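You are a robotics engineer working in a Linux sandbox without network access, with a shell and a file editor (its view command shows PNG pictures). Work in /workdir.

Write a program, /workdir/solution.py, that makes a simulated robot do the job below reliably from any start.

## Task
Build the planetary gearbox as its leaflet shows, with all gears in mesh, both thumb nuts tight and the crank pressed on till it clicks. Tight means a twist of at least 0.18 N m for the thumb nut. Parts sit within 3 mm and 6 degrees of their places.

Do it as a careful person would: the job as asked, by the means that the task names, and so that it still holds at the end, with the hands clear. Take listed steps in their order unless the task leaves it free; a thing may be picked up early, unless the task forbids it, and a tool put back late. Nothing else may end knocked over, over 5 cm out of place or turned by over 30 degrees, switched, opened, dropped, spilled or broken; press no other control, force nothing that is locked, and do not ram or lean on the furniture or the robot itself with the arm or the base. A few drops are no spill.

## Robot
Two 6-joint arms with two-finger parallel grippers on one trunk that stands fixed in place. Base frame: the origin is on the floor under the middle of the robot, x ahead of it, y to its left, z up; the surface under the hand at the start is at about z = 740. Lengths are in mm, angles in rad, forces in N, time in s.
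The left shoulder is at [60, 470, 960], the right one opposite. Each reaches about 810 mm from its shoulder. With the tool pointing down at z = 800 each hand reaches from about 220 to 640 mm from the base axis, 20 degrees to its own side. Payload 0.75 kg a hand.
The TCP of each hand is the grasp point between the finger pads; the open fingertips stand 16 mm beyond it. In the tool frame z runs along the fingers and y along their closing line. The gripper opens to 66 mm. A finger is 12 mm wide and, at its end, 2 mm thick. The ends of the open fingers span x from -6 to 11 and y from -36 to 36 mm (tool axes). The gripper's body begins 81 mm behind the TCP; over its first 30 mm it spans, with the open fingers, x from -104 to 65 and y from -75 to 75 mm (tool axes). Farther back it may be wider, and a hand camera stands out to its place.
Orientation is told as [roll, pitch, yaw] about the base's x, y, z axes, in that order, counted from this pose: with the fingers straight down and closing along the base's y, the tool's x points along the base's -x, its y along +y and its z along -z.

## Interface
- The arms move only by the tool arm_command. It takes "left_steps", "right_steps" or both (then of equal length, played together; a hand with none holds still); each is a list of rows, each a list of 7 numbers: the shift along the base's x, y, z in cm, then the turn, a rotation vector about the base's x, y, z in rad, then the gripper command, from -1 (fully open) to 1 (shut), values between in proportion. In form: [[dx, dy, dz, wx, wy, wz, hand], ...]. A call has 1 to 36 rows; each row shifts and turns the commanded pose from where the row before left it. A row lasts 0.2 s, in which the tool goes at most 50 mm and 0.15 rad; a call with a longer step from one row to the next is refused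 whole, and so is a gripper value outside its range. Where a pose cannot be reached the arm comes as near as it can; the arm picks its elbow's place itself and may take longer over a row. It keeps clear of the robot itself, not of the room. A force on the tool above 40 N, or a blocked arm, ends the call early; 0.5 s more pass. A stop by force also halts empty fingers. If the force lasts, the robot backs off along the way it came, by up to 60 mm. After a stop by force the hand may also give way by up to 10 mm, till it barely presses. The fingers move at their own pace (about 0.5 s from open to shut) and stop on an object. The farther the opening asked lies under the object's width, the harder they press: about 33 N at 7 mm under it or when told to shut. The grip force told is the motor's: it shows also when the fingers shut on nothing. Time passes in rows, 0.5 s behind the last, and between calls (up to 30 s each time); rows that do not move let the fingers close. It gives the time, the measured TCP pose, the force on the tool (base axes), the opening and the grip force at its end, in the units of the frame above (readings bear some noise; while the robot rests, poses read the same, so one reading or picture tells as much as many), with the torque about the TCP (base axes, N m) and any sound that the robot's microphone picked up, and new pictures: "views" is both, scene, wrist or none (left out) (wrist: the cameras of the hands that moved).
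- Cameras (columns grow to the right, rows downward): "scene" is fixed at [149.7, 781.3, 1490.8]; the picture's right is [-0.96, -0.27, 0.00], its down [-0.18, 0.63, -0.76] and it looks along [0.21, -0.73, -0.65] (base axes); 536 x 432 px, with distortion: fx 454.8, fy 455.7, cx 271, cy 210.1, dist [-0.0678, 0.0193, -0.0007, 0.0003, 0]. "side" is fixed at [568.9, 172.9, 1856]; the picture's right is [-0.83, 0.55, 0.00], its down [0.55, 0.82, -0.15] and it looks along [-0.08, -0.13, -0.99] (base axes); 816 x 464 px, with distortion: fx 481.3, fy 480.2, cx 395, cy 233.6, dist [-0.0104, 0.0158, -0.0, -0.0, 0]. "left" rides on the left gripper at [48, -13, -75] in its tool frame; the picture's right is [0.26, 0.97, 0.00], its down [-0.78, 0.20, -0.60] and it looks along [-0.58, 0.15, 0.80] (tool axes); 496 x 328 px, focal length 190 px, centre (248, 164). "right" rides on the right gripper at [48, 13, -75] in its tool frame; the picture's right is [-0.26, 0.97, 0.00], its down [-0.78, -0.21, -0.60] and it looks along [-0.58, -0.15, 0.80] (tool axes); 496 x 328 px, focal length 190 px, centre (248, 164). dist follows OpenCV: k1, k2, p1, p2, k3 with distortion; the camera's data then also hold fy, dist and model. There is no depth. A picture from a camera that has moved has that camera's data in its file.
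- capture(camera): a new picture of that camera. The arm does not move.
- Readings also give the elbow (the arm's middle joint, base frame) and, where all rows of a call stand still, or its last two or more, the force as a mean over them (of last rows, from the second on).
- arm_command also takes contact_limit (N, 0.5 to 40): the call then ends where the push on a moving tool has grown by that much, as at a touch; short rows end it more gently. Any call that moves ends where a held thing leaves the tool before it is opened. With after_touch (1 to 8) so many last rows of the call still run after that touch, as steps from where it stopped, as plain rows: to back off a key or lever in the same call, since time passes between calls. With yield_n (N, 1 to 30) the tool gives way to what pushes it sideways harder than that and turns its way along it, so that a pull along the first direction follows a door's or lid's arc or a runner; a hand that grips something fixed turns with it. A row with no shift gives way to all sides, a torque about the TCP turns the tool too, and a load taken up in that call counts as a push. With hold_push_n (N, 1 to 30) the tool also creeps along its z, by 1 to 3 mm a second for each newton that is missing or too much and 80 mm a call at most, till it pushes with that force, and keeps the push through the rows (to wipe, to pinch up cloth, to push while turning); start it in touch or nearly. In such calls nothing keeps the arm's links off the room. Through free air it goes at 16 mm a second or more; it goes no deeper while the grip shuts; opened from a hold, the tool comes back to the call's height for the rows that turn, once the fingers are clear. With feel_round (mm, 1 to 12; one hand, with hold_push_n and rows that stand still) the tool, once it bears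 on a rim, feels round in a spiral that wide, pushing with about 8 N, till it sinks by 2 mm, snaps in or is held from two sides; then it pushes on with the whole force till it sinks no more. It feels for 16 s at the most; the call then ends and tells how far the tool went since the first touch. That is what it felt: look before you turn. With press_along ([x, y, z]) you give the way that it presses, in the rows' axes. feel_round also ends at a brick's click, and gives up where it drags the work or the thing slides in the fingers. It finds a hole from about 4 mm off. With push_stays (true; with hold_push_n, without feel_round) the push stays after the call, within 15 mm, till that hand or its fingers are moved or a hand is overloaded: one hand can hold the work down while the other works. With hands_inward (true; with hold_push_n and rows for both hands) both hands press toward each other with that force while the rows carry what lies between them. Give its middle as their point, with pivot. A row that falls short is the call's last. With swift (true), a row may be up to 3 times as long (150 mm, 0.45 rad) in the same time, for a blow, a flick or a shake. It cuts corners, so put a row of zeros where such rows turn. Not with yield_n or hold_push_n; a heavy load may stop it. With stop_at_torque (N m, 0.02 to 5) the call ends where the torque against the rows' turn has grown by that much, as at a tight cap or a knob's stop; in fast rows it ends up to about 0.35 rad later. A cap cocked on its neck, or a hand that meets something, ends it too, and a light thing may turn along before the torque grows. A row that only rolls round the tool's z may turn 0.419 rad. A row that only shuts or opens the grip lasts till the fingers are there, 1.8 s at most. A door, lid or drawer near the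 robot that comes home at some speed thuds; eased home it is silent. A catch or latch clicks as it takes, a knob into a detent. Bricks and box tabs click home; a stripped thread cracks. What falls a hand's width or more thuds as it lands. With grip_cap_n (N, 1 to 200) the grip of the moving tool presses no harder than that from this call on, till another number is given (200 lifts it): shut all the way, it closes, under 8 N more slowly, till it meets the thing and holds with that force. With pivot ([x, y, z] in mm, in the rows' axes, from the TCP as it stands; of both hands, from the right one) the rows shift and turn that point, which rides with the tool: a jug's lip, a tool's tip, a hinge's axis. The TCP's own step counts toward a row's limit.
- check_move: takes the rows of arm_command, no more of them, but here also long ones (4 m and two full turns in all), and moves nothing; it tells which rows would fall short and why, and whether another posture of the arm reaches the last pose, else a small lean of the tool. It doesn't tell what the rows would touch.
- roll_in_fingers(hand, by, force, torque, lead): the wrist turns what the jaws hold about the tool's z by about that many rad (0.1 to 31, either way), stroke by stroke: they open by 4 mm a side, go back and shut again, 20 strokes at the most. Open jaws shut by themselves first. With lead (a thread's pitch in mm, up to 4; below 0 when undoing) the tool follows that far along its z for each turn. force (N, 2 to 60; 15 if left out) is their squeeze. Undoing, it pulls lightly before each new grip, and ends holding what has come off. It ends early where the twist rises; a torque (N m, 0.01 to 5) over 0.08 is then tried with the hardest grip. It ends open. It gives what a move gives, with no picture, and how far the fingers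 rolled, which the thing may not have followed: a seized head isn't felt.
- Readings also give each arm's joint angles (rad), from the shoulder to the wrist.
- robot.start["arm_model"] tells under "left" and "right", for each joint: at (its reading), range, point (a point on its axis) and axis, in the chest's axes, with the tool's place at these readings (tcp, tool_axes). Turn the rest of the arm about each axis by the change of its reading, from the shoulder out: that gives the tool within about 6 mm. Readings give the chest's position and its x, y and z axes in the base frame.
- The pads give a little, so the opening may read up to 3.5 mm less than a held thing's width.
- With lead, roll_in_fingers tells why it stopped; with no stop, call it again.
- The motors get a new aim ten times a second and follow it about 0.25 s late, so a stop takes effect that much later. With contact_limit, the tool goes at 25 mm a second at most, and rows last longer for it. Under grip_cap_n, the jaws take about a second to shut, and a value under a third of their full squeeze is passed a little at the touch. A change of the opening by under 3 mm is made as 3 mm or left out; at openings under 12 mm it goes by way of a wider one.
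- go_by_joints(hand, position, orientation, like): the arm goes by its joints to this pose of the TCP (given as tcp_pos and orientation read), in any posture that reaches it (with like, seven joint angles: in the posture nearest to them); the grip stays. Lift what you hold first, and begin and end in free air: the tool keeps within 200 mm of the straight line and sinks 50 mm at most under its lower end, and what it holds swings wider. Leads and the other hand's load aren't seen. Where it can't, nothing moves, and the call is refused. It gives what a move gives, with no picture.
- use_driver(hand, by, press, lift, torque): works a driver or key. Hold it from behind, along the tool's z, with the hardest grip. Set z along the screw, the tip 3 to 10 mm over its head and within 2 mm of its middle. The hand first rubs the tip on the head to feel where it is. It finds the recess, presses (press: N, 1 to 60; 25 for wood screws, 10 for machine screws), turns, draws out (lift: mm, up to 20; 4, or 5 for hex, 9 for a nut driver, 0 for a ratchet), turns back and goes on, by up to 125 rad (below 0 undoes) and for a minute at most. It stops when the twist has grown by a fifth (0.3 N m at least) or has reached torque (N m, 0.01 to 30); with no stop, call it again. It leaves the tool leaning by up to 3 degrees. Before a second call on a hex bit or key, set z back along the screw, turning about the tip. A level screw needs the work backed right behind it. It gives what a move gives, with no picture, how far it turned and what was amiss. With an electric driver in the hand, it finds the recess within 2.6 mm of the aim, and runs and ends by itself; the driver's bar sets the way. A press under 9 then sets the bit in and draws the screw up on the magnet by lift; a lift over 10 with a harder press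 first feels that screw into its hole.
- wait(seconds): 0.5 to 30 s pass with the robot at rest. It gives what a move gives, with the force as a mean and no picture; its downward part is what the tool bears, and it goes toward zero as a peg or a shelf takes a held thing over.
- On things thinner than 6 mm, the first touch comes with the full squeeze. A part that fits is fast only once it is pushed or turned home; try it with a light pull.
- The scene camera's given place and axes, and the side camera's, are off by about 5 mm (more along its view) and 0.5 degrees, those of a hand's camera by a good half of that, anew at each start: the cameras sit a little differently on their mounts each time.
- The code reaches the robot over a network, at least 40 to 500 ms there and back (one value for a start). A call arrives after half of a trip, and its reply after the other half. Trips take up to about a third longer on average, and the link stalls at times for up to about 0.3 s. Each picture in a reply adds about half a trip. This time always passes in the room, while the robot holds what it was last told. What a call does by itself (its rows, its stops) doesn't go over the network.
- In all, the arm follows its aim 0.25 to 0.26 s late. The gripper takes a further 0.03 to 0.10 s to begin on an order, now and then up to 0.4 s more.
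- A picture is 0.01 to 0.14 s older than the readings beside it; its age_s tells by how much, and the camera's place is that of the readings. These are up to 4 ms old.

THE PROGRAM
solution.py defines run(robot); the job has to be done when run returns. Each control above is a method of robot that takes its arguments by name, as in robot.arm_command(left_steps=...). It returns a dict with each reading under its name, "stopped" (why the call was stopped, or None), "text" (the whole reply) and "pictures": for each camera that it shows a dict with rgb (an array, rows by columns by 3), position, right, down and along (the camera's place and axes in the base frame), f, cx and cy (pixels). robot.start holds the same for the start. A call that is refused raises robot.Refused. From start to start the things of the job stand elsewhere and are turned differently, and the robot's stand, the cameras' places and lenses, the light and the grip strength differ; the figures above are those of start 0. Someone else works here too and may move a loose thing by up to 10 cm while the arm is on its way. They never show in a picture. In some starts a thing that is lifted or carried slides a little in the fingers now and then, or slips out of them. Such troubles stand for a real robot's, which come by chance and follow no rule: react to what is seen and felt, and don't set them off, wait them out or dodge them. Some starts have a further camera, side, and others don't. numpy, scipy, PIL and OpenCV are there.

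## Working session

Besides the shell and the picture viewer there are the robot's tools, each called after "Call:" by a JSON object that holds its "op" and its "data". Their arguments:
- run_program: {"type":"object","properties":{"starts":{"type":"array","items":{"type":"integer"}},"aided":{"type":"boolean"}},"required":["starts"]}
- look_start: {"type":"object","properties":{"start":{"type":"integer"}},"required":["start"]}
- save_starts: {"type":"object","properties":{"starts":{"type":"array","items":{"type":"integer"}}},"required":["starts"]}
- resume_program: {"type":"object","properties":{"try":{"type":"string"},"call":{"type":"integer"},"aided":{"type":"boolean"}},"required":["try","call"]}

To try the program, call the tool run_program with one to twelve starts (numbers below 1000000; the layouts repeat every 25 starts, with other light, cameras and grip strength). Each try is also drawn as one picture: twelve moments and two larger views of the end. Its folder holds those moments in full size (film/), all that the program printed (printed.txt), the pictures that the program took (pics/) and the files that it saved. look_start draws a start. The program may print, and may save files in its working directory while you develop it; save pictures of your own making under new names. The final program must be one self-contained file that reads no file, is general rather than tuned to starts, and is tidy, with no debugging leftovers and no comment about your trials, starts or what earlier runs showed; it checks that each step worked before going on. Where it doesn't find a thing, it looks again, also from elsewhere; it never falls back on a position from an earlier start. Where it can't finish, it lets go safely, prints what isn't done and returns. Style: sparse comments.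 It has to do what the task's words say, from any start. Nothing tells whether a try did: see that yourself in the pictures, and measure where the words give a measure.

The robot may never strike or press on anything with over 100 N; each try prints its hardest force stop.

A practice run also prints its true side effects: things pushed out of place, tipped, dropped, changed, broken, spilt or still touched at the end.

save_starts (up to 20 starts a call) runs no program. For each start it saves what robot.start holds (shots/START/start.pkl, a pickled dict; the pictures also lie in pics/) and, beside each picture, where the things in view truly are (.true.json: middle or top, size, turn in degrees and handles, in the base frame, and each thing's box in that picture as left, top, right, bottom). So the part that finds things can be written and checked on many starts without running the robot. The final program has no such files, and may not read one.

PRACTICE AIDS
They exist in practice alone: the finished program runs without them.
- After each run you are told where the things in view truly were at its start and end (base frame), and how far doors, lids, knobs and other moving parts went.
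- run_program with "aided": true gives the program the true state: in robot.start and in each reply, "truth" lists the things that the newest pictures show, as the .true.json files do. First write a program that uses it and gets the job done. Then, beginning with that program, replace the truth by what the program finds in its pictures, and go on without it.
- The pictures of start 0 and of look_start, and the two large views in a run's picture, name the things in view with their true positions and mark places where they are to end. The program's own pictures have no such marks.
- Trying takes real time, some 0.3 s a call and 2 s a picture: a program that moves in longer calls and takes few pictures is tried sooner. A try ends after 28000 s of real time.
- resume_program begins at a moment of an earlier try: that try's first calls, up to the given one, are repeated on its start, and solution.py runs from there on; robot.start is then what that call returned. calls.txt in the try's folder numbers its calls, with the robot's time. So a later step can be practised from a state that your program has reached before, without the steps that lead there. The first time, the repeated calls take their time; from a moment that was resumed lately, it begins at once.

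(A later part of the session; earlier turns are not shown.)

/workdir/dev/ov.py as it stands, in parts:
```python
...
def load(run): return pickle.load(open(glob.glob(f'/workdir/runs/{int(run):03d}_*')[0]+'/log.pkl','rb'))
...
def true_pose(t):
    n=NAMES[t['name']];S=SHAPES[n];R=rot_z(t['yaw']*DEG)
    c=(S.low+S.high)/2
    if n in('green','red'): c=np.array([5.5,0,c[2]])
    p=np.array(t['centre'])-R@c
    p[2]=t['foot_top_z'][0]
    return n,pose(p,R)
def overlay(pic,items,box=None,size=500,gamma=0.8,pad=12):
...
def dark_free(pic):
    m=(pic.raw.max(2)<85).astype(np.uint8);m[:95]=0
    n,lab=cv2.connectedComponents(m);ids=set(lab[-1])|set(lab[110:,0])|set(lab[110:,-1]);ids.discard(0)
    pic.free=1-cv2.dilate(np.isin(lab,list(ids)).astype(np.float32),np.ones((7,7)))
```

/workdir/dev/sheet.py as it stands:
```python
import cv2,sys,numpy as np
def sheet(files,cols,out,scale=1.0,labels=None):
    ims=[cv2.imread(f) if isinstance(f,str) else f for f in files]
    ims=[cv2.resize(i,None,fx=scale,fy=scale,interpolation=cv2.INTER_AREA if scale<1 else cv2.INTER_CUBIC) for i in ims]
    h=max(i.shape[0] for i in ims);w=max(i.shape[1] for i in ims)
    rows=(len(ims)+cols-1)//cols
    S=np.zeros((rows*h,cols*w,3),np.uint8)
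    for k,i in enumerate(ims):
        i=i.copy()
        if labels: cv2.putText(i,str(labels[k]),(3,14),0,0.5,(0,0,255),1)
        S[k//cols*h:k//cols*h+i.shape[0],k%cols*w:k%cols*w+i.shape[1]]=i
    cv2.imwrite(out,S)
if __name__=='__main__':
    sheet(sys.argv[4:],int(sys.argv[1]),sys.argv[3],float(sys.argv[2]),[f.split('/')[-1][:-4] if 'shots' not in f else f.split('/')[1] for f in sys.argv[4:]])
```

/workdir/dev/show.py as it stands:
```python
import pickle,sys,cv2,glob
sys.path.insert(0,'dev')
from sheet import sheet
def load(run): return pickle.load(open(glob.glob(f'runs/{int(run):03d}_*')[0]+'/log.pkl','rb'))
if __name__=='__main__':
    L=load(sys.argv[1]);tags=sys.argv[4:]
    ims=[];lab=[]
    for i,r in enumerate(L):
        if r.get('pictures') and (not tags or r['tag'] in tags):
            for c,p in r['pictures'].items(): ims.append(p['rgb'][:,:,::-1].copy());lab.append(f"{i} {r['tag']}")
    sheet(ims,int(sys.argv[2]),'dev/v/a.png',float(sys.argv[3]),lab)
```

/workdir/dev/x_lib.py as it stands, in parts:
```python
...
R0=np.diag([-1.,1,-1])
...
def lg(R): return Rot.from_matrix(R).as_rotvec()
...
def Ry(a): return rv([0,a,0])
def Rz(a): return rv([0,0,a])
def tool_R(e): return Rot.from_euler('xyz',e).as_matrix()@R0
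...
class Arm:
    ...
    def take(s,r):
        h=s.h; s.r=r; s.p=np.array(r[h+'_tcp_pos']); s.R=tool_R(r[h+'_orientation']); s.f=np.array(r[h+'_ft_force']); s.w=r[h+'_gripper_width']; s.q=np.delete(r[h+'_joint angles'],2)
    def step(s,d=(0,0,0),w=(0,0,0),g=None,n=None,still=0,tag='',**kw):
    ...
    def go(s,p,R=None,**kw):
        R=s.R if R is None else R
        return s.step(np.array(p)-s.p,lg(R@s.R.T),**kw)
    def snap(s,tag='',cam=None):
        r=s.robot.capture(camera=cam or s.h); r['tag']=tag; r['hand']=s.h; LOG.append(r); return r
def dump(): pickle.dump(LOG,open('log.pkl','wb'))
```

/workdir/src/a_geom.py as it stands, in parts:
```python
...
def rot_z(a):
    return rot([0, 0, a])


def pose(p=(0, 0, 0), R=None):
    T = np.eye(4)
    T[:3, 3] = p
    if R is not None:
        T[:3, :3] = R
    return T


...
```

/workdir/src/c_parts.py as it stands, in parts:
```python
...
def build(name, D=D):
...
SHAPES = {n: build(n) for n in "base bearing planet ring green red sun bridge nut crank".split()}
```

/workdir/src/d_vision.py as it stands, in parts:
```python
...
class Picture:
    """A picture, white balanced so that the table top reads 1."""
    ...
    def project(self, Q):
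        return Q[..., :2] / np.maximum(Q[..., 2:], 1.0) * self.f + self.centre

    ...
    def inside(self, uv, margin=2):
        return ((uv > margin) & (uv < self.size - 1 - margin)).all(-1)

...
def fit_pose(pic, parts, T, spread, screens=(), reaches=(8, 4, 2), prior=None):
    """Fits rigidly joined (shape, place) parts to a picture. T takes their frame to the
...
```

```bash
cd /workdir; cat > dev/dims.py <<'E'
exec(open('dev/ov.py').read())
L=load(5);C=pickle.load(open('dev/cal5.pkl','rb'))
tr={}
for r in L[:128]+L[139:]:
    for t in r.get('truth',[]): tr.setdefault((t['name'],round(t['centre'][0]/12),round(t['centre'][1]/12)),t)
def observations(name,maxd=200,minsc=0.3):
    O=[]
    for i,(cam,sc) in C.items():
        if sc<minsc and not (name=='crank' and i>135): continue
        r=L[i];pic=None
        for t in tr.values():
            n,T=true_pose(t)
            if n!=name: continue
            if n=='crank':
                R=rot_z(t['yaw']*DEG)@rot([PI/2,0,0]);T=pose(np.array(t['centre'])-R@[15,0,16],R)
            T=inv(cam)@T
            if norm(T[:3,3])>maxd or T[2,3]<20: continue
            if pic is None: pic=Picture(r['pictures'][r['hand']]);dark_free(pic)
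            uv=pic.project(T[:3,3])
            if not pic.inside(uv,5) or pic.free[int(uv[1]),int(uv[0])]<.5: continue
            f=fit_pose(pic,[(SHAPES[n],np.eye(4))],T,[3,3,1.5,.01,.01,.05] if n!='crank' else [5,5,5,.05,.05,.05],reaches=(8,4,2,2))
            O.append([i,pic,f.T,f.score,norm(T[:3,3]),T])
    return O
def optimise(name,keys,O,rounds=2,steps=(1.0,0.4)):
    def ev(DD,refit=False):
        S=build(name,DD);tot=0
        for o in O:
            f=fit_pose(o[1],[(S,np.eye(4))],o[2],[3,3,1.5,.01,.01,.05] if name!='crank' else [5,5,5,.05,.05,.05],reaches=(2,),prior=o[5])
            if refit:o[2]=f.T
            tot+=f.score
        return tot/len(O)
    for st in steps:
      for _ in range(rounds):
        cur=ev(D,True)
        for k in keys:
            s=st*(0.06 if 'phase' in k else 1)
            for sg in(1,-1):
                moved=False
                while True:
                    v=ev({**D,k:D[k]+sg*s})
                    if v>cur+0.0005: cur=v;D[k]+=sg*s;moved=True
                    else: break
                if moved: break
        print(name,round(cur,3),{k:round(D[k],2) for k in keys},flush=True)
    SHAPES[name]=build(name,D)
if __name__=='__main__':
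    ims=[];lab=[]
    for name,ids in dict(base=[18,20],ring=[26,34],planet=[66,10],bearing=[92,100],green=[130,132,136,14],red=[102,108,110,6],sun=[122,124],nut=[38],bridge=[56],crank=[140,144]).items():
        O=observations(name,260)
        for i in ids:
            o=sorted([o for o in O if o[0]==i],key=lambda o:o[4])
            if o: o=o[0];ims.append(overlay(o[1],[(SHAPES[name],o[2])],size=390,pad=5)[::-1,::-1]);lab.append(f'{name} {i} {o[3]:.2f}')
    sheet(ims,5,'dev/v/a.png',1,lab)
E
python3 dev/dims.py
```

```text
(no output)
```

View /workdir/dev/v/a.png

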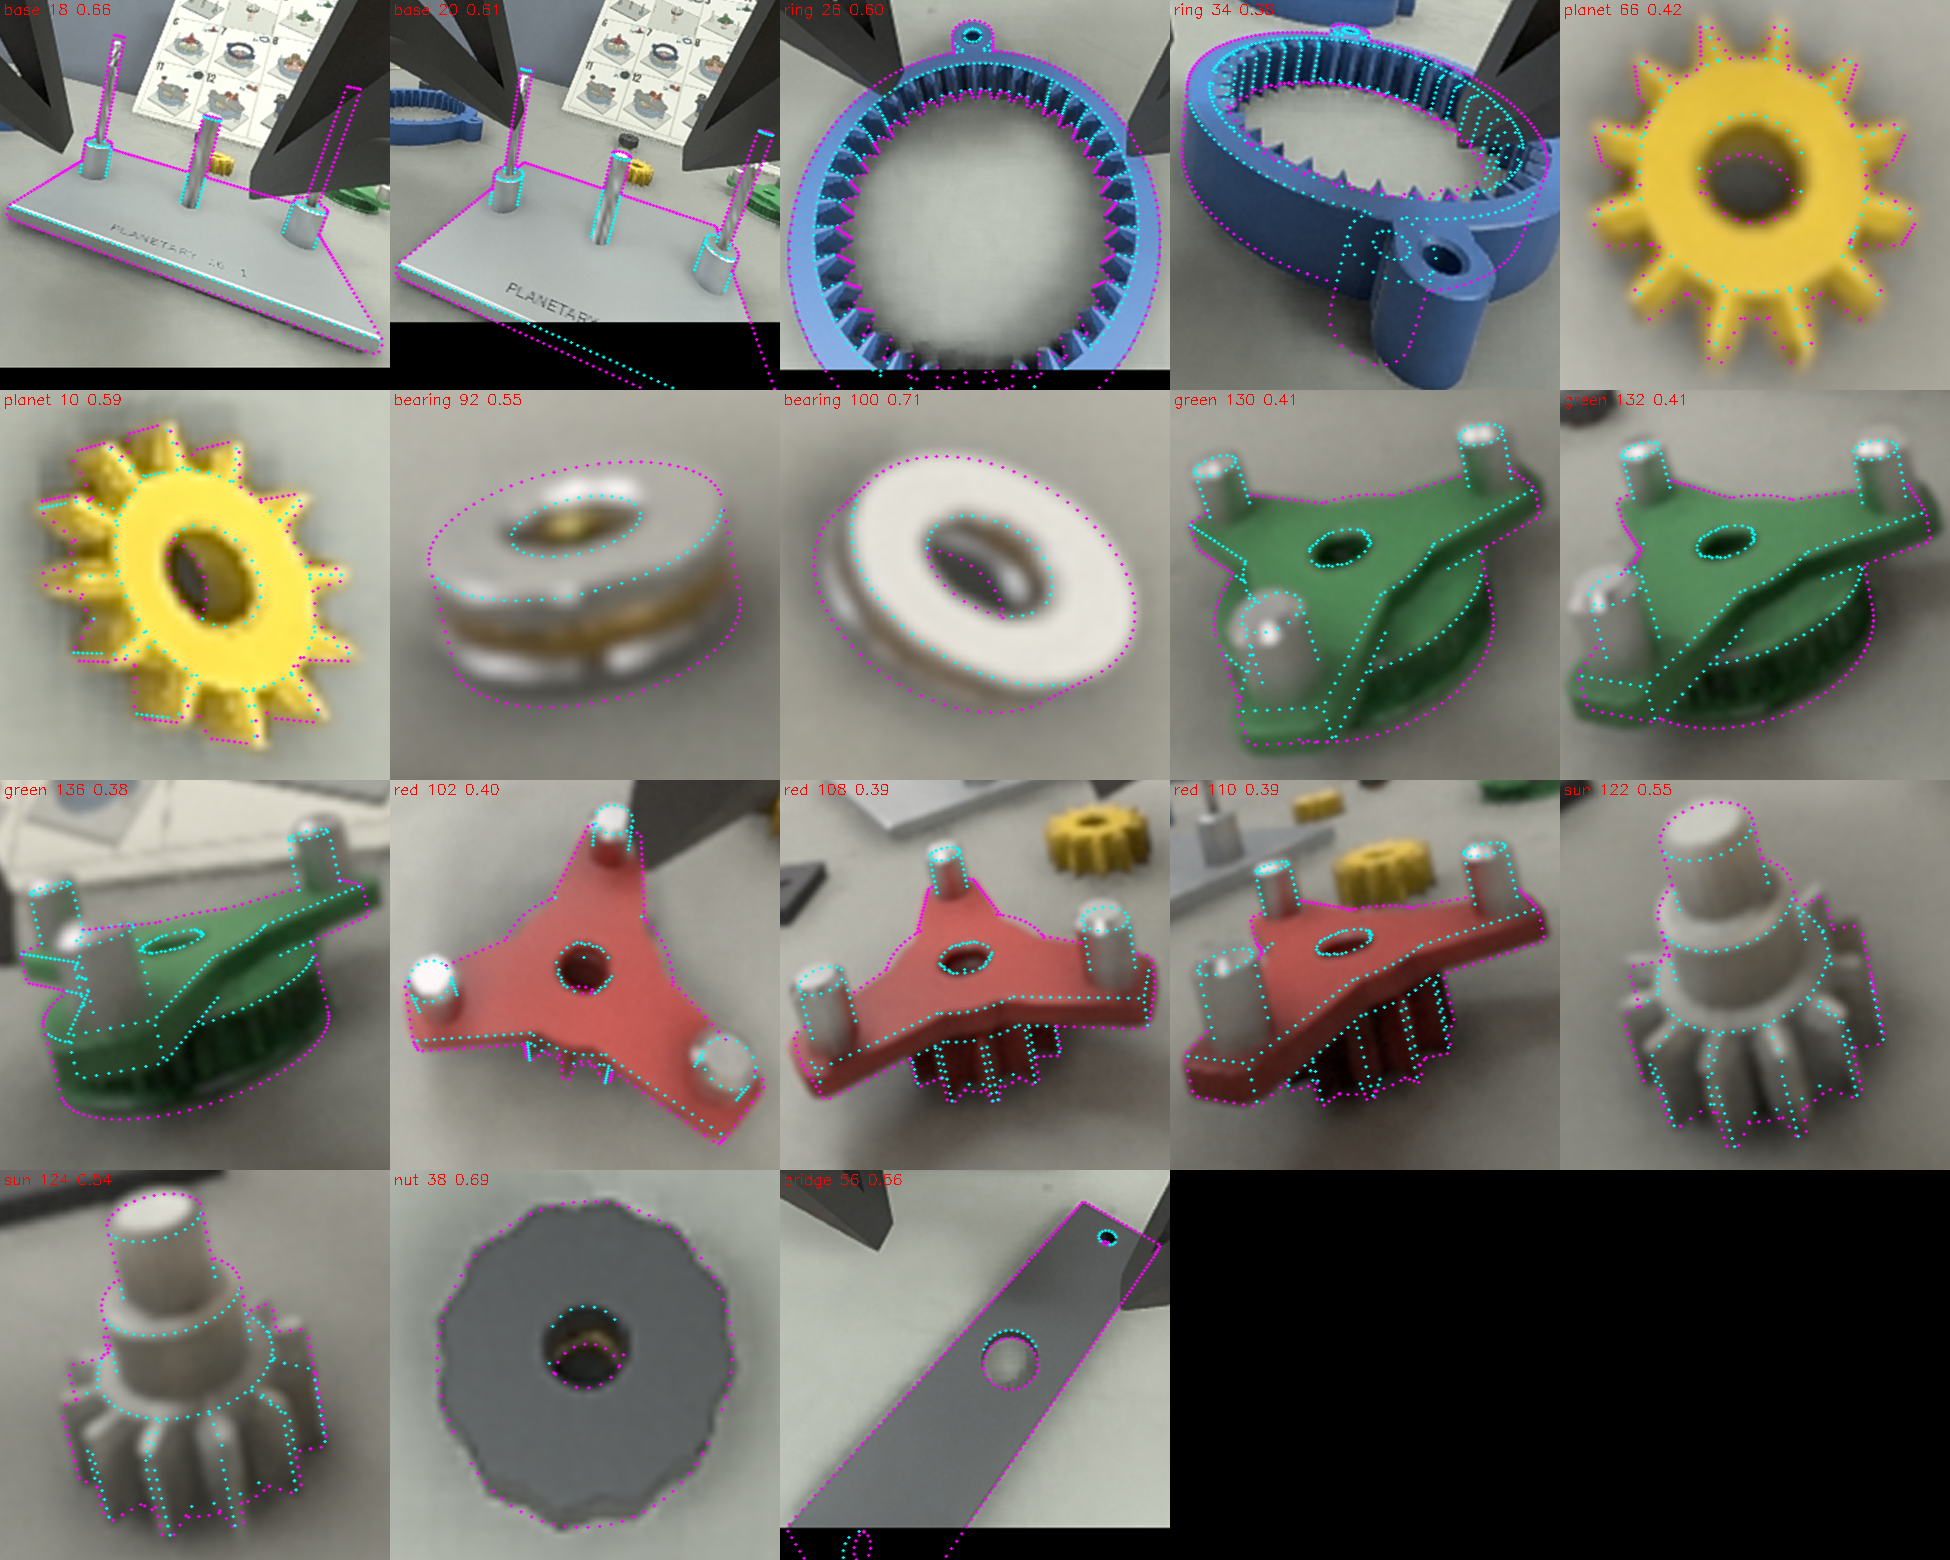

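```bash
cd /workdir; cat > dev/dims2.py <<'E'
__name__='x'
exec(open('dev/dims.py').read())
K=dict(base='plate spacer_r spacer_h stud_r post_r post_h sx',planet='root tip rh th point drop pl_hole',ring='ring_r ring_root ring_tip rrh rth ear_r ear_hole rpoint rdrop',
 red='r_p0 r_p1 pin pin_r arm_end arm_w arm_w0 hub_r c_hole r_top',green='g_r g_h g_p0 g_p1',sun='s_h s_r1 s_h1 s_r2',bearing='b_hole',bridge='br_hole br_ear',nut='n_r n_z n_hole')
for n,k in K.items():
    O=sorted(observations(n,230),key=lambda o:o[4]);O=[o for o in O if o[3]>0.36][:12]
    print(n,[(o[0],round(o[3],2)) for o in O])
    optimise(n,k.split(),O,1,(0.6,0.25))
E
nohup python3 dev/dims2.py > dev/dims2.out 2>&1 &
cat >> dev/x_lib.py <<'E'
SH={'left':np.array([60,470,960.]),'right':np.array([60,-470,960.])};SG={'left':-1,'right':1}
def fk(h,q):
    s=SG[h]
    R=Rz(s*q[0])@Ry(q[1]); p=SH[h]+R@[60,0,300]
    R=R@Ry(q[2]); p=p+R@[0,0,300]
    R=R@Rz(s*q[3])@Ry(q[4])@Rz(s*q[5])
    return p+R@[0,0,200],R
def ik(h,p,R):
    s=SG[h];w=p-200*R[:,2]-SH[h];az=np.arctan2(w[1],w[0]);r=np.hypot(w[0],w[1]);d=np.hypot(r,w[2]);L1=np.hypot(60,300);o=np.arctan2(60,300)
    e=np.arccos(np.clip((d*d-L1*L1-9e4)/(600*L1),-1,1));q2=np.arctan2(r,w[2])-np.arctan2(300*np.sin(e),L1+300*np.cos(e))-o;q4=e+o
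    M=(Rz(az)@Ry(q2+q4)).T@R
    return np.array([s*az,q2,q4,s*np.arctan2(M[1,2],M[0,2]),np.arccos(M[2,2]),s*np.arctan2(M[2,1],-M[2,0])])
def jstep(A,dq,**kw):
    p,R=fk(A.h,ik(A.h,A.cp,A.cR)+dq)
    return A.step(p-A.cp,lg(R@A.cR.T),**kw)
def byj(A,p,R):
    r=A.robot.go_by_joints(hand=A.h,position=list(map(float,p)),orientation=list(Rot.from_matrix(R@R0).as_euler('xyz')))
    A.take(r);A.cp=np.array(p,float);A.cR=R;return r
E
cat > dev/x1.py <<'E'
def run(robot):
    L=Arm(robot,'left');Rr=Arm(robot,'right')
    Rr.go([250,-450,1000],R0)
    for P,R in (([445,110,885],Rz(-0.75)@R0),([340,300,830],Rz(-0.5)@R0)):
        r=byj(L,P,R);print(L.p,[l for l in r['text'].split('\n') if not l.startswith(('left_','right_','chest'))])
        for sg,n in ((1,9),(-1,14),(1,14)):
            for i in range(n):
                jstep(L,sg*0.003*np.array([1,1,-1,1,1,1]),views='wrist',tag='h')
        for k in range(3): L.step(still=3,views='wrist',tag='h')
    dump()
E
cat dev/x_lib.py dev/x1.py > solution.py
```

```text
(no output)
```

Call:
{"op": "run_program", "data": {"starts": [25]}}

```text
start 25: the program ran to its end; ended at 88 s after 83 calls; force stops 0; side effects: none; picture: runs/006_start25/film.png
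truly, at the start (base frame, mm): gearbox base middle [432.0, 120.0, 786.0], turned -90.0 degrees; thrust bearing middle [404.0, -177.0, 744.0], turned -72.0 degrees; pulley carrier middle [567.0, -28.0, 755.0], turned -41.0 degrees; geared carrier middle [349.0, -84.0, 756.0], turned -170.0 degrees; ring gear middle [511.0, 329.0, 750.0], turned -87.0 degrees; ring gear middle [329.0, 327.0, 750.0], turned 179.0 degrees; planet gear middle [304.0, -246.0, 747.0], turned 129.0 degrees; planet gear middle [427.0, -34.0, 747.0], turned 115.0 degrees; planet gear middle [262.0, -144.0, 747.0], turned -36.0 degrees; planet gear middle [700.0, -245.0, 747.0], turned 43.0 degrees; planet gear middle [539.0, 105.0, 747.0], turned -149.0 degrees; planet gear middle [510.0, -313.0, 747.0], turned -107.0 degrees; sun gear middle [266.0, -53.0, 758.0], turned -27.0 degrees; bridge bar middle [277.0, 58.0, 744.0], turned -34.0 degrees; thumb nut middle [601.0, 404.0, 747.0], turned -176.0 degrees; thumb nut middle [616.0, 120.0, 747.0], turned 6.0 degrees
truly, at the end (base frame, mm): gearbox base middle [432.0, 120.0, 786.0], turned -90.0 degrees; thrust bearing middle [404.0, -177.0, 744.0], turned -72.0 degrees; pulley carrier middle [567.0, -28.0, 755.0], turned -41.0 degrees; geared carrier middle [349.0, -84.0, 756.0], turned -170.0 degrees; ring gear middle [511.0, 329.0, 750.0], turned -87.0 degrees; ring gear middle [329.0, 327.0, 750.0], turned 179.0 degrees; planet gear middle [304.0, -246.0, 747.0], turned 129.0 degrees; planet gear middle [427.0, -34.0, 747.0], turned 115.0 degrees; planet gear middle [262.0, -144.0, 747.0], turned -36.0 degrees; planet gear middle [700.0, -245.0, 747.0], turned 43.0 degrees; planet gear middle [539.0, 105.0, 747.0], turned -149.0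 degrees; planet gear middle [510.0, -313.0, 747.0], turned -107.0 degrees; sun gear middle [266.0, -53.0, 758.0], turned -27.0 degrees; bridge bar middle [277.0, 58.0, 744.0], turned -34.0 degrees; thumb nut middle [601.0, 404.0, 747.0], turned -176.0 degrees; thumb nut middle [616.0, 120.0, 747.0], turned 6.0 degrees
[439.6 113.8 875.5] ['t: 4.3']
[337.  299.7 822.8] ['t: 46.9']
```

```bash
cd /workdir; cat dev/dims2.out; python3 -c "import matplotlib; print(matplotlib.__version__)"
```

```text
base [(20, 0.61), (18, 0.66), (12, 0.77), (16, 0.62), (14, 0.8), (10, 0.82), (6, 0.72), (8, 0.79), (54, 0.77)]
base 0.756 {'plate': 6.0, 'spacer_r': 8.6, 'spacer_h': 28.0, 'stud_r': 2.4, 'post_r': 5.0, 'post_h': 60.6, 'sx': 62.0}
base 0.77 {'plate': 6.25, 'spacer_r': 8.85, 'spacer_h': 28.0, 'stud_r': 2.65, 'post_r': 5.0, 'post_h': 60.85, 'sx': 62.25}
planet [(70, 0.5), (66, 0.42), (72, 0.48), (68, 0.52), (122, 0.46), (76, 0.52), (88, 0.47), (66, 0.52), (120, 0.55), (70, 0.59), (102, 0.56), (106, 0.56)]
planet 0.594 {'root': 12.2, 'tip': 17.0, 'rh': 4.3, 'th': 0.5, 'point': 1.4, 'drop': 0.9, 'pl_hole': 4.8}
planet 0.613 {'root': 12.2, 'tip': 17.25, 'rh': 3.8, 'th': 0.75, 'point': 1.4, 'drop': 0.9, 'pl_hole': 5.05}
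ring [(30, 0.67), (26, 0.6), (28, 0.62), (24, 0.65), (34, 0.38)]
ring 0.664 {'ring_r': 54.6, 'ring_root': 47.8, 'ring_tip': 43.2, 'rrh': 3.2, 'rth': 0.7, 'ear_r': 8.3, 'ear_hole': 3.5, 'rpoint': 1.4, 'rdrop': 0.3}
ring 0.676 {'ring_r': 54.85, 'ring_root': 47.8, 'ring_tip': 43.2, 'rrh': 3.2, 'rth': 0.7, 'ear_r': 8.3, 'ear_hole': 3.5, 'rpoint': 1.65, 'rdrop': 0.3}
red [(110, 0.39), (108, 0.39), (106, 0.49), (102, 0.4), (104, 0.5), (100, 0.49), (92, 0.44), (98, 0.43), (126, 0.42), (124, 0.51), (114, 0.45), (116, 0.53)]
red 0.529 {'r_p0': 17.2, 'r_p1': 22.0, 'pin': 4.6, 'pin_r': 29.4, 'arm_end': 36.6, 'arm_w': 6.6, 'arm_w0': 12.1, 'hub_r': 15.8, 'c_hole': 5.4, 'r_top': 33.0}
red 0.554 {'r_p0': 17.45, 'r_p1': 22.0, 'pin': 4.6, 'pin_r': 29.9, 'arm_end': 36.85, 'arm_w': 6.35, 'arm_w0': 12.1, 'hub_r': 16.05, 'c_hole': 5.15, 'r_top': 33.0}
green [(132, 0.41), (132, 0.41), (136, 0.38), (136, 0.38), (130, 0.41), (134, 0.42), (130, 0.41), (134, 0.4), (142, 0.46), (142, 0.46), (140, 0.46), (140, 0.46)]
green 0.488 {'g_r': 23.4, 'g_h': 12.6, 'g_p0': 14.2, 'g_p1': 18.4}
green 0.491 {'g_r': 23.65, 'g_h': 12.6, 'g_p0': 14.2, 'g_p1': 18.15}
sun [(126, 0.57), (122, 0.55), (124, 0.54), (120, 0.46), (118, 0.46), (114, 0.49), (116, 0.45), (106, 0.52), (104, 0.52), (108, 0.51), (100, 0.53), (56, 0.63)]
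sun 0.557 {'s_h': 15.0, 's_r1': 9.0, 's_h1': 25.0, 's_r2': 6.0}
sun 0.563 {'s_h': 15.25, 's_r1': 9.25, 's_h1': 25.0, 's_r2': 6.0}
bearing [(90, 0.5), (92, 0.55), (94, 0.57), (88, 0.61), (110, 0.6), (106, 0.7), (104, 0.72), (100, 0.71), (98, 0.75), (66, 0.73), (68, 0.58)]
bearing 0.637 {'b_hole': 5.3}
bearing 0.637 {'b_hole': 5.3}
bridge [(54, 0.55), (56, 0.56), (58, 0.61), (120, 0.68), (114, 0.66), (122, 0.63), (118, 0.5)]
bridge 0.604 {'br_hole': 9.5, 'br_ear': 2.9}
bridge 0.604 {'br_hole': 9.5, 'br_ear': 2.9}
nut [(44, 0.57), (38, 0.69), (40, 0.6), (42, 0.56)]
nut 0.618 {'n_r': 12.5, 'n_z': 5.4, 'n_hole': 3.3}
nut 0.618 {'n_r': 12.5, 'n_z': 5.4, 'n_hole': 3.3}Traceback (most recent call last):
  File "<string>", line 1, in <module>
    import matplotlib; print(matplotlib.__version__)
    ^^^^^^^^^^^^^^^^^
ModuleNotFoundError: No module named 'matplotlib'
```

```bash
cd /workdir; python3 - <<'E'
import re
s=open('src/c_parts.py').read()
for k,v in dict(spacer_r=8.8,stud_r=2.8,post_h=60.5,root=12.0,tip=17.1,rh=2.2,th=0.6,point=1.4,drop=0.9,pl_hole=5.2,ring_r=54.2,ring_tip=43.0,rrh=2.9,rpoint=1.5,rdrop=0.6,r_p0=17.0,pin=4.7,arm_end=36.5,arm_w=6.3,arm_w0=12.1,hub_r=16.0,c_hole=5.2,g_r=23.7,g_h=12.6,g_p0=14.0,br_ear=3.2,n_z=4.0).items():
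    s,n=re.subn(r'\b'+k+r'=[-0-9.]+',f'{k}={v}',s);assert n==1,k
open('src/c_parts.py','w').write(s)
E
cat > dev/plot.py <<'E'
import cv2,numpy as np
COL=[(200,0,0),(0,0,220),(0,150,0),(0,150,200),(160,0,160),(90,90,90)]
def plot(series,title='',W=420,H=300,lines=True):
    im=np.full((H,W,3),255,np.uint8)
    X=np.concatenate([np.asarray(s[0],float) for s in series]);Y=np.concatenate([np.asarray(s[1],float) for s in series])
    x0,x1,y0,y1=X.min(),X.max()+1e-9,Y.min(),Y.max()+1e-9
    f=lambda x,y:(int(45+(x-x0)/(x1-x0)*(W-55)),int(H-20-(y-y0)/(y1-y0)*(H-40)))
    for t in np.linspace(0,1,5):
        cv2.line(im,f(x0,y0+t*(y1-y0)),f(x1,y0+t*(y1-y0)),(225,)*3);cv2.putText(im,f'{y0+t*(y1-y0):.3g}',(0,f(x0,y0+t*(y1-y0))[1]),0,0.4,(0,0,0))
        cv2.putText(im,f'{x0+t*(x1-x0):.3g}',(f(x0+t*(x1-x0),y0)[0]-20,H-4),0,0.4,(0,0,0))
    if y0<0<y1: cv2.line(im,f(x0,0),f(x1,0),(150,)*3)
    for k,(x,y) in enumerate(series):
        P=[f(a,b) for a,b in zip(x,y)]
        for p in P: cv2.circle(im,p,2,COL[k%6],-1)
        if lines: cv2.polylines(im,[np.array(P)],False,COL[k%6])
    cv2.putText(im,title,(60,13),0,0.45,(0,0,0));return im
E
cat > dev/hyst.py <<'E'
exec(open('dev/ov.py').read())
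import x_lib as X
from plot import plot
L=[r for r in load(6) if r['tag']=='h']
tr=json.load(open('shots/25/pics/000_side.true.json'))['things'] if (json:=__import__('json')) else 0
parts=[(SHAPES[n],T) for n,T in (true_pose(t) for t in tr if t['name']!='hand crank')]
off=np.array([-1.14,-1.03,1.24,3.69,-1.61,1.77])*DEG;M=pose([2.84,0.02,0.87])
rows=[]
for r in L:
    h='left';pic=Picture(r['pictures'][h]);dark_free(pic)
    tool=pose(r[h+'_tcp_pos'],X.tool_R(r[h+'_orientation']));mount=inv(tool)@pic.read
    q=X.ik(h,tool[:3,3],tool[:3,:3]);qc=X.ik(h,r['cp'],r['cR'])
    cam=pose(*X.fk(h,q+off))@M@mount;F=pose(tool[:3,3])
    f=fit_pose(pic,[(s,inv(F)@T) for s,T in parts],inv(cam)@F,[6,6,6,.05,.05,.05],reaches=(6,3,2,2))
    true=F@inv(f.T)@inv(mount)@inv(M);qt=X.ik(h,true[:3,3],true[:3,:3])-off
    rows.append(np.r_[qc,q,qt,true[:3,3]-pose(*X.fk(h,q+off))[:3,3],f.score])
A=np.array(rows);np.save('dev/hyst.npy',A);ims=[]
for B in(A[:40],A[40:]):
    for j in range(6): ims.append(plot([((B[:,j]-B[0,j])*1e3,(B[:,6+j]-B[0,j])*1e3),((B[:,j]-B[0,j])*1e3,(B[:,12+j]-B[0,j])*1e3)],f'j{j+1} read(blue) true(red) vs cmd'))
    ims.append(plot([(np.arange(40),B[:,18+k]) for k in range(3)],'true-model xyz'));ims.append(plot([(np.arange(40),B[:,21])],'score'))
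sheet(ims,4,'dev/v/a.png')
E
python3 dev/hyst.py
```

```text
(no output)
```

View /workdir/dev/v/a.png

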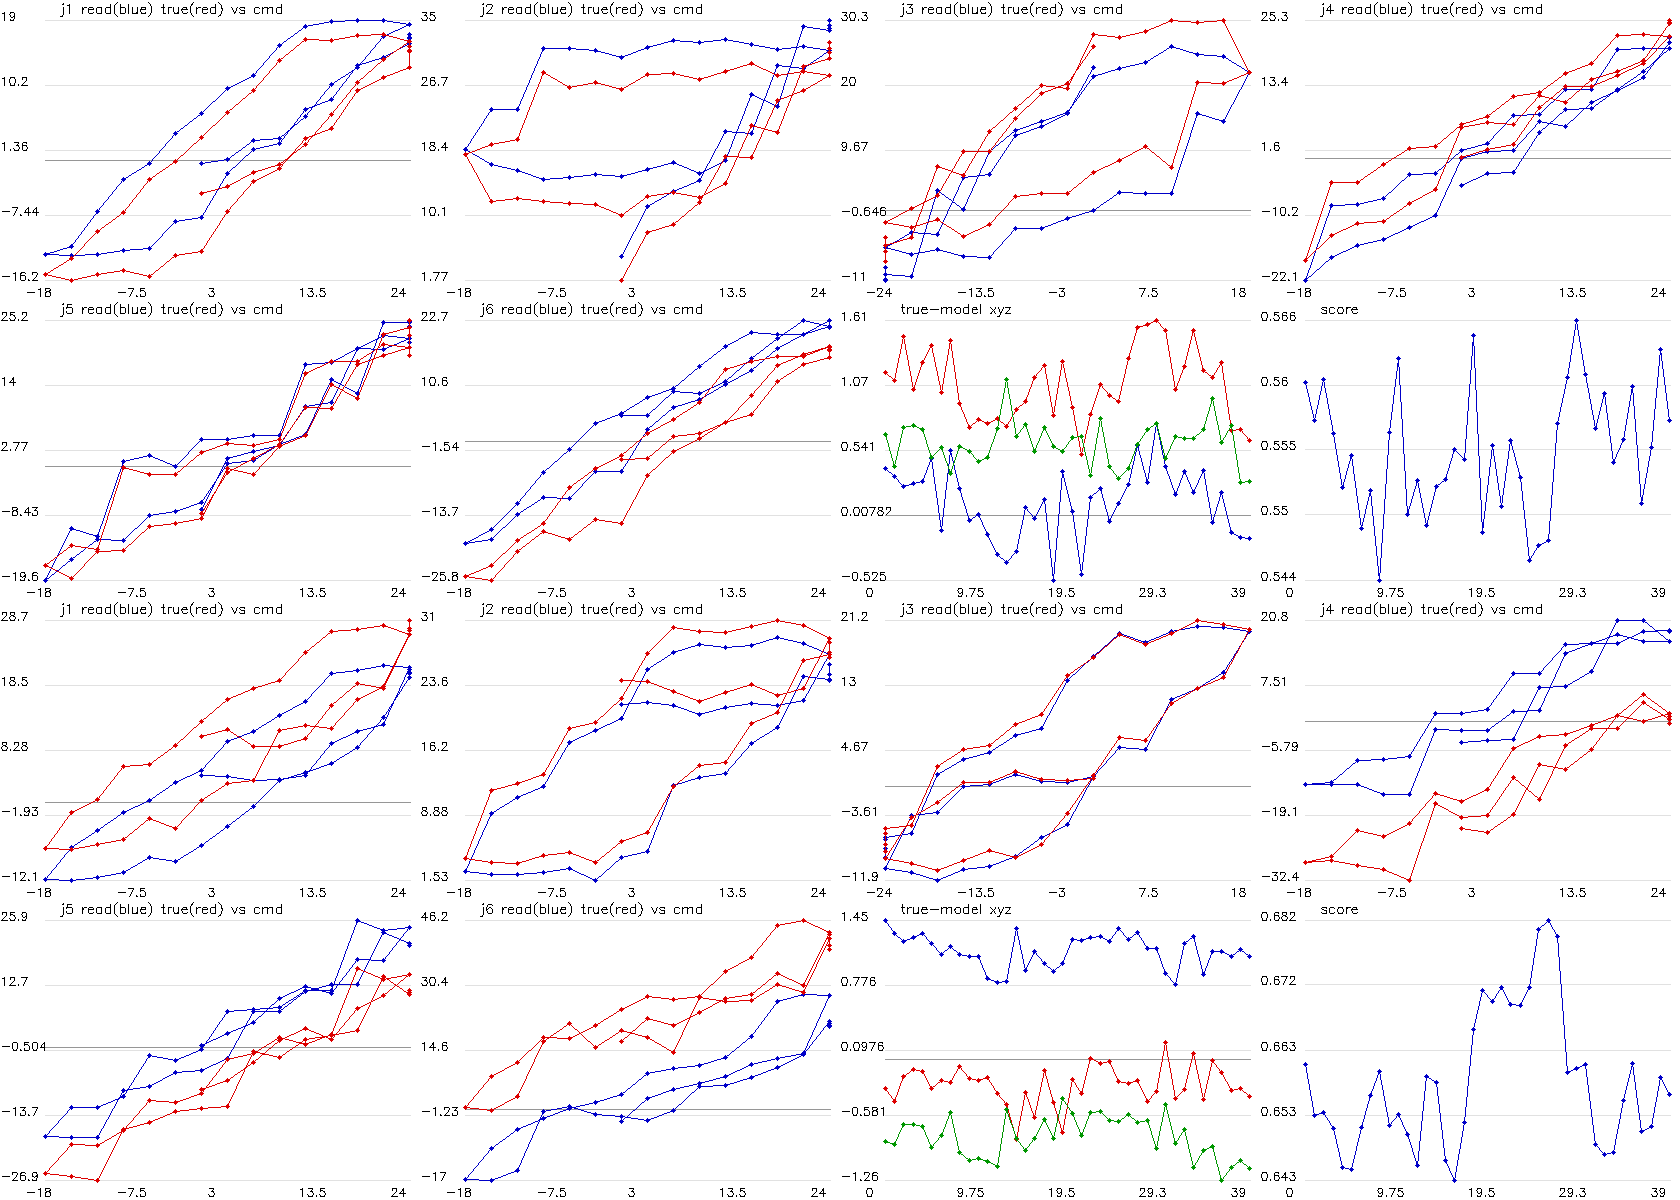

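```bash
cd /workdir; cat > dev/x1.py <<'E'
def run(robot):
    L=Arm(robot,'left')
    byj(L,[400,150,885],Rz(-0.75)@R0)
    for j in range(6):
        for sg,n in ((1,12),(-1,20),(1,16)):
            for i in range(n):
                jstep(L,sg*(0.003 if j in(1,2) else 0.002)*np.eye(6)[j],tag=f'j{j}')
    dump()
E
cat dev/x_lib.py dev/x1.py > solution.py
cat > dev/hyst2.py <<'E'
exec(open('dev/ov.py').read())
import x_lib as X
from plot import plot
L=load(sys.argv[1]);ims=[]
for j in range(6):
    S=[r for r in L if r['tag']==f'j{j}'];h='left'
    q=np.array([X.ik(h,np.array(r[h+'_tcp_pos']),X.tool_R(r[h+'_orientation'])) for r in S]);qc=np.array([X.ik(h,r['cp'],r['cR']) for r in S])
    ims.append(plot([((qc[:,j]-qc[0,j])*1e3,(q[:,j]-qc[0,j])*1e3)],f'j{j+1}'))
    ims.append(plot([(np.arange(len(S)),(q[:,k]-qc[:,k])*1e3) for k in range(6)],f'lag: blue red green yellow purple grey'))
sheet(ims,4,'dev/v/a.png')
E
```

```text
(no output)
```

Call:
{"op": "run_program", "data": {"starts": [25]}}

```text
start 25: the program ran to its end; ended at 257 s after 289 calls; force stops 0; side effects: none; picture: runs/007_start25/film.png
truly, at the start (base frame, mm): gearbox base middle [432.0, 120.0, 786.0], turned -90.0 degrees; thrust bearing middle [404.0, -177.0, 744.0], turned -72.0 degrees; pulley carrier middle [567.0, -28.0, 755.0], turned -41.0 degrees; geared carrier middle [349.0, -84.0, 756.0], turned -170.0 degrees; ring gear middle [511.0, 329.0, 750.0], turned -87.0 degrees; ring gear middle [329.0, 327.0, 750.0], turned 179.0 degrees; planet gear middle [304.0, -246.0, 747.0], turned 129.0 degrees; planet gear middle [427.0, -34.0, 747.0], turned 115.0 degrees; planet gear middle [262.0, -144.0, 747.0], turned -36.0 degrees; planet gear middle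 [700.0, -245.0, 747.0], turned 43.0 degrees; planet gear middle [539.0, 105.0, 747.0], turned -149.0 degrees; planet gear middle [510.0, -313.0, 747.0], turned -107.0 degrees; sun gear middle [266.0, -53.0, 758.0], turned -27.0 degrees; bridge bar middle [277.0, 58.0, 744.0], turned -34.0 degrees; thumb nut middle [601.0, 404.0, 747.0], turned -176.0 degrees; thumb nut middle [616.0, 120.0, 747.0], turned 6.0 degrees
truly, at the end (base frame, mm): gearbox base middle [432.0, 120.0, 786.0], turned -90.0 degrees; thrust bearing middle [404.0, -177.0, 744.0], turned -72.0 degrees; pulley carrier middle [567.0, -28.0, 755.0], turned -41.0 degrees; geared carrier middle [349.0, -84.0, 756.0], turned -170.0 degrees; ring gear middle [511.0, 329.0, 750.0], turned -87.0 degrees; ring gear middle [329.0, 327.0, 750.0], turned 179.0 degrees; planet gear middle [304.0, -246.0, 747.0], turned 129.0 degrees; planet gear middle [427.0, -34.0, 747.0], turned 115.0 degrees; planet gear middle [262.0, -144.0, 747.0], turned -36.0 degrees; planet gear middle [700.0, -245.0, 747.0], turned 43.0 degrees; planet gear middle [539.0, 105.0, 747.0], turned -149.0 degrees; planet gear middle [510.0, -313.0, 747.0], turned -107.0 degrees; sun gear middle [266.0, -53.0, 758.0], turned -27.0 degrees; bridge bar middle [277.0, 58.0, 744.0], turned -34.0 degrees; thumb nut middle [601.0, 404.0, 747.0], turned -176.0 degrees; thumb nut middle [616.0, 120.0, 747.0], turned 6.0 degrees
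```

```bash
cd /workdir; python3 dev/hyst2.py 7
```

```text
(no output)
```

View /workdir/dev/v/a.png

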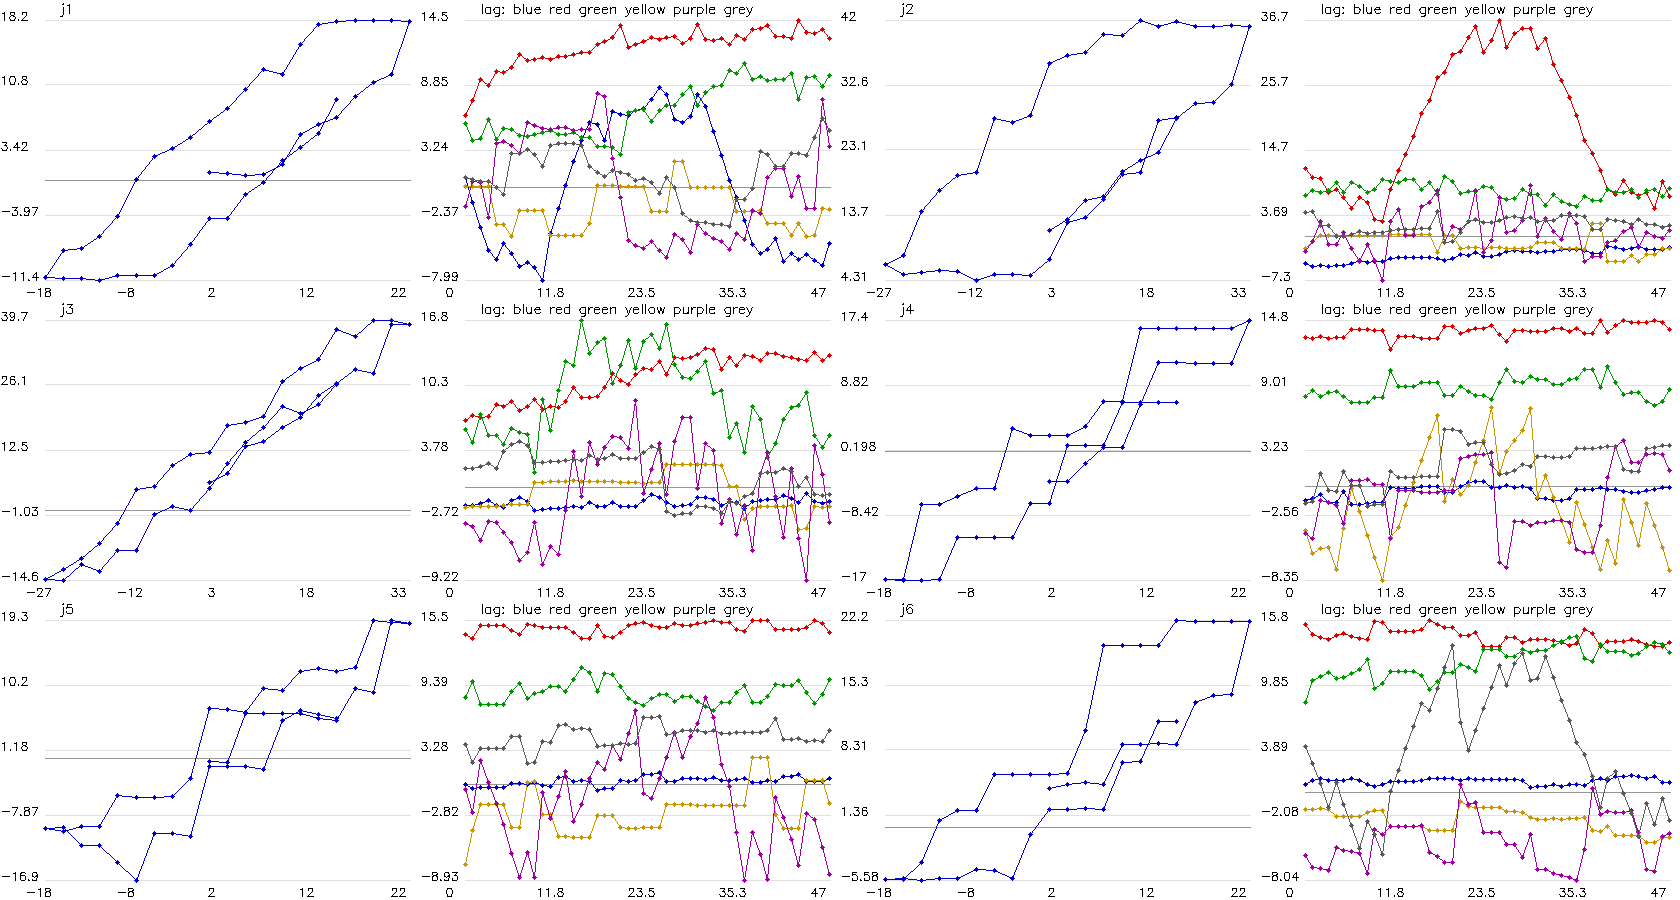

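```bash
cd /workdir; cat > dev/x1.py <<'E'
def run(robot):
    L=Arm(robot,'left');Rr=Arm(robot,'right')
    byj(L,[420,520,830],Rz(0)@Ry(0.3)@R0);byj(Rr,[400,-520,830],Rz(0)@Ry(0.3)@R0)
    for g in(-1,-0.5,0,0.4,0.7,1):
        for A in(L,Rr): A.step(g=g,still=3,views='wrist',tag='fing');print(g,A.w,A.r[A.h+'_finger_force'])
    L.step(g=-1);Rr.step(g=0)
    byj(L,[330,200,950],R0);byj(Rr,[330,-200,950],R0)
    byj(Rr,[330,-60,900],R0)
    byj(L,[330,50,915],Rz(-1.4)@Ry(-0.55)@R0);L.snap('other')
    byj(Rr,[330,-60,900],Rz(1.57)@R0);L.snap('other')
    byj(Rr,[330,-60,900],Rz(2.3)@R0);L.snap('other')
    byj(Rr,[300,-350,950],R0)
    off=np.radians([-1.14,-1.03,1.24,3.69,-1.61,1.77])
    def true_go(p,R,n=2,**kw):
        q=ik('left',np.array(p)-R@[2.8,0,0.9],R)-off;p,R=fk('left',q)
        for i in range(n): L.go(p,R,**kw)
    R=Rz(0)@R0
    L.step(g=0.2)
    true_go([432,120,900],R);true_go([432,120,830],R);true_go([432,120,795],R,views='wrist',tag='post')
    L.step(g=1,still=3,views='wrist',tag='post');print(L.w,L.f,L.p)
    for i in range(6):
        L.step([0,0,6],still=4,views='wrist',tag='post');print(L.w,L.f,L.p,L.r['truth'][0])
    L.step([-30,60,0],[0,0,0.7],still=2,views='wrist',tag='post');print(L.w,L.f,L.p,L.r['truth'][0])
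    L.step([0,0,-36],n=8,still=2,views='wrist',tag='post');print(L.w,L.f,L.p,L.r['truth'][0])
    L.step(g=0,still=2);L.step([0,0,120])
    dump()
E
cat dev/x_lib.py dev/x1.py > solution.py
```

```text
(no output)
```

Call:
{"op": "run_program", "data": {"starts": [25], "aided": true}}

```text
start 25: the program ran to its end; ended at 71 s after 44 calls; force stops 0; side effects: none; picture: runs/008_start25/film.png
truly, at the start (base frame, mm): gearbox base middle [432.0, 120.0, 786.0], turned -90.0 degrees; thrust bearing middle [404.0, -177.0, 744.0], turned -72.0 degrees; pulley carrier middle [567.0, -28.0, 755.0], turned -41.0 degrees; geared carrier middle [349.0, -84.0, 756.0], turned -170.0 degrees; ring gear middle [511.0, 329.0, 750.0], turned -87.0 degrees; ring gear middle [329.0, 327.0, 750.0], turned 179.0 degrees; planet gear middle [304.0, -246.0, 747.0], turned 129.0 degrees; planet gear middle [427.0, -34.0, 747.0], turned 115.0 degrees; planet gear middle [262.0, -144.0, 747.0], turned -36.0 degrees; planet gear middle [700.0, -245.0, 747.0], turned 43.0 degrees; planet gear middle [539.0, 105.0, 747.0], turned -149.0 degrees; planet gear middle [510.0, -313.0, 747.0], turned -107.0 degrees; sun gear middle [266.0, -53.0, 758.0], turned -27.0 degrees; bridge bar middle [277.0, 58.0, 744.0], turned -34.0 degrees; thumb nut middle [601.0, 404.0, 747.0], turned -176.0 degrees; thumb nut middle [616.0, 120.0, 747.0], turned 6.0 degrees
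truly, at the end (base frame, mm): gearbox base middle [399.0, 181.0, 786.0], turned -50.0 degrees; thrust bearing middle [404.0, -177.0, 744.0], turned -72.0 degrees; pulley carrier middle [567.0, -28.0, 755.0], turned -41.0 degrees; geared carrier middle [349.0, -84.0, 756.0], turned -170.0 degrees; ring gear middle [511.0, 329.0, 750.0], turned -87.0 degrees; ring gear middle [329.0, 327.0, 750.0], turned 179.0 degrees; planet gear middle [304.0, -246.0, 747.0], turned 129.0 degrees; planet gear middle [427.0, -34.0, 747.0], turned 115.0 degrees; planet gear middle [262.0, -144.0, 747.0], turned -36.0 degrees; planet gear middle [700.0, -245.0, 747.0], turned 43.0 degrees; planet gear middle [539.0, 105.0, 747.0], turned -149.0 degrees; planet gear middle [510.0, -313.0, 747.0], turned -107.0 degrees; sun gear middle [266.0, -53.0, 758.0], turned -27.0 degrees; bridge bar middle [277.0, 58.0, 744.0], turned -34.0 degrees; thumb nut middle [601.0, 404.0, 747.0], turned -176.0 degrees; thumb nut middle [616.0, 120.0, 747.0], turned 6.0 degrees
-1 66.0 0.0
-1 66.0 0.1
-0.5 49.9 0.1
-0.5 49.9 0.1
0 33.0 0.0
0 33.0 0.0
0.4 19.9 0.0
0.4 19.9 0.0
0.7 10.0 0.1
0.7 10.0 0.1
1 0.0 25.9
1 0.0 26.2
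9.4 [ 3.  -4.7  3.8] [434.9 122.5 789.8]
9.4 [ 2.1 -4.  -2.5] [434.4 122.7 789.8] {'name': 'gearbox base', 'centre': [431.0, 122.0, 786.0], 'size': [156.0, 110.0, 92.0], 'yaw': -90.0, 'tilt': 0, 'foot_top_z': [740.0, 832.0]}
9.4 [ 4.3 -3.7 -5.1] [432.5 125.1 789.9] {'name': 'gearbox base', 'centre': [429.0, 124.0, 786.0], 'size': [156.0, 110.0, 92.0], 'yaw': -90.0, 'tilt': 0, 'foot_top_z': [740.0, 832.0]}
9.4 [ 2.4 -2.7 -6.7] [430.  127.2 790.3] {'name': 'gearbox base', 'centre': [426.0, 126.0, 786.0], 'size': [156.0, 110.0, 92.0], 'yaw': -90.0, 'tilt': 0, 'foot_top_z': [740.0, 833.0]}
9.4 [ 4.1 -3.9 -8.8] [428.9 128.7 792.7] {'name': 'gearbox base', 'centre': [425.0, 128.0, 789.0], 'size': [156.0, 110.0, 92.0], 'yaw': -90.0, 'tilt': 1, 'foot_top_z': [741.0, 836.0]}
9.4 [ 0.7 -1.6 -9.1] [427.8 129.9 798.1] {'name': 'gearbox base', 'centre': [424.0, 129.0, 794.0], 'size': [156.0, 110.0, 92.0], 'yaw': -90.0, 'tilt': 1, 'foot_top_z': [746.0, 842.0]}
9.4 [-0.7 -0.5 -8.5] [427.8 130.4 802.6] {'name': 'gearbox base', 'centre': [423.0, 129.0, 799.0], 'size': [156.0, 110.0, 92.0], 'yaw': -90.0, 'tilt': 2, 'foot_top_z': [750.0, 847.0]}
9.4 [ 2.9 -3.  -7.8] [399.9 185.1 813.3] {'name': 'gearbox base', 'centre': [396.0, 183.0, 809.0], 'size': [156.0, 110.0, 92.0], 'yaw': -51.0, 'tilt': 3, 'foot_top_z': [759.0, 859.0]}
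9.4 [-0.6  0.2  0. ] [403.1 182.4 791.7] {'name': 'gearbox base', 'centre': [400.0, 180.0, 788.0], 'size': [156.0, 110.0, 92.0], 'yaw': -50.0, 'tilt': 1, 'foot_top_z': [740.0, 835.0]}
```

```bash
cd /workdir; head -12 runs/008*/printed.txt; python3 dev/show.py 8 4 1 fing other
```

```text
-1 66.0 0.0
-1 66.0 0.1
-0.5 49.9 0.1
-0.5 49.9 0.1
0 33.0 0.0
0 33.0 0.0
0.4 19.9 0.0
0.4 19.9 0.0
0.7 10.0 0.1
0.7 10.0 0.1
1 0.0 25.9
1 0.0 26.2
```

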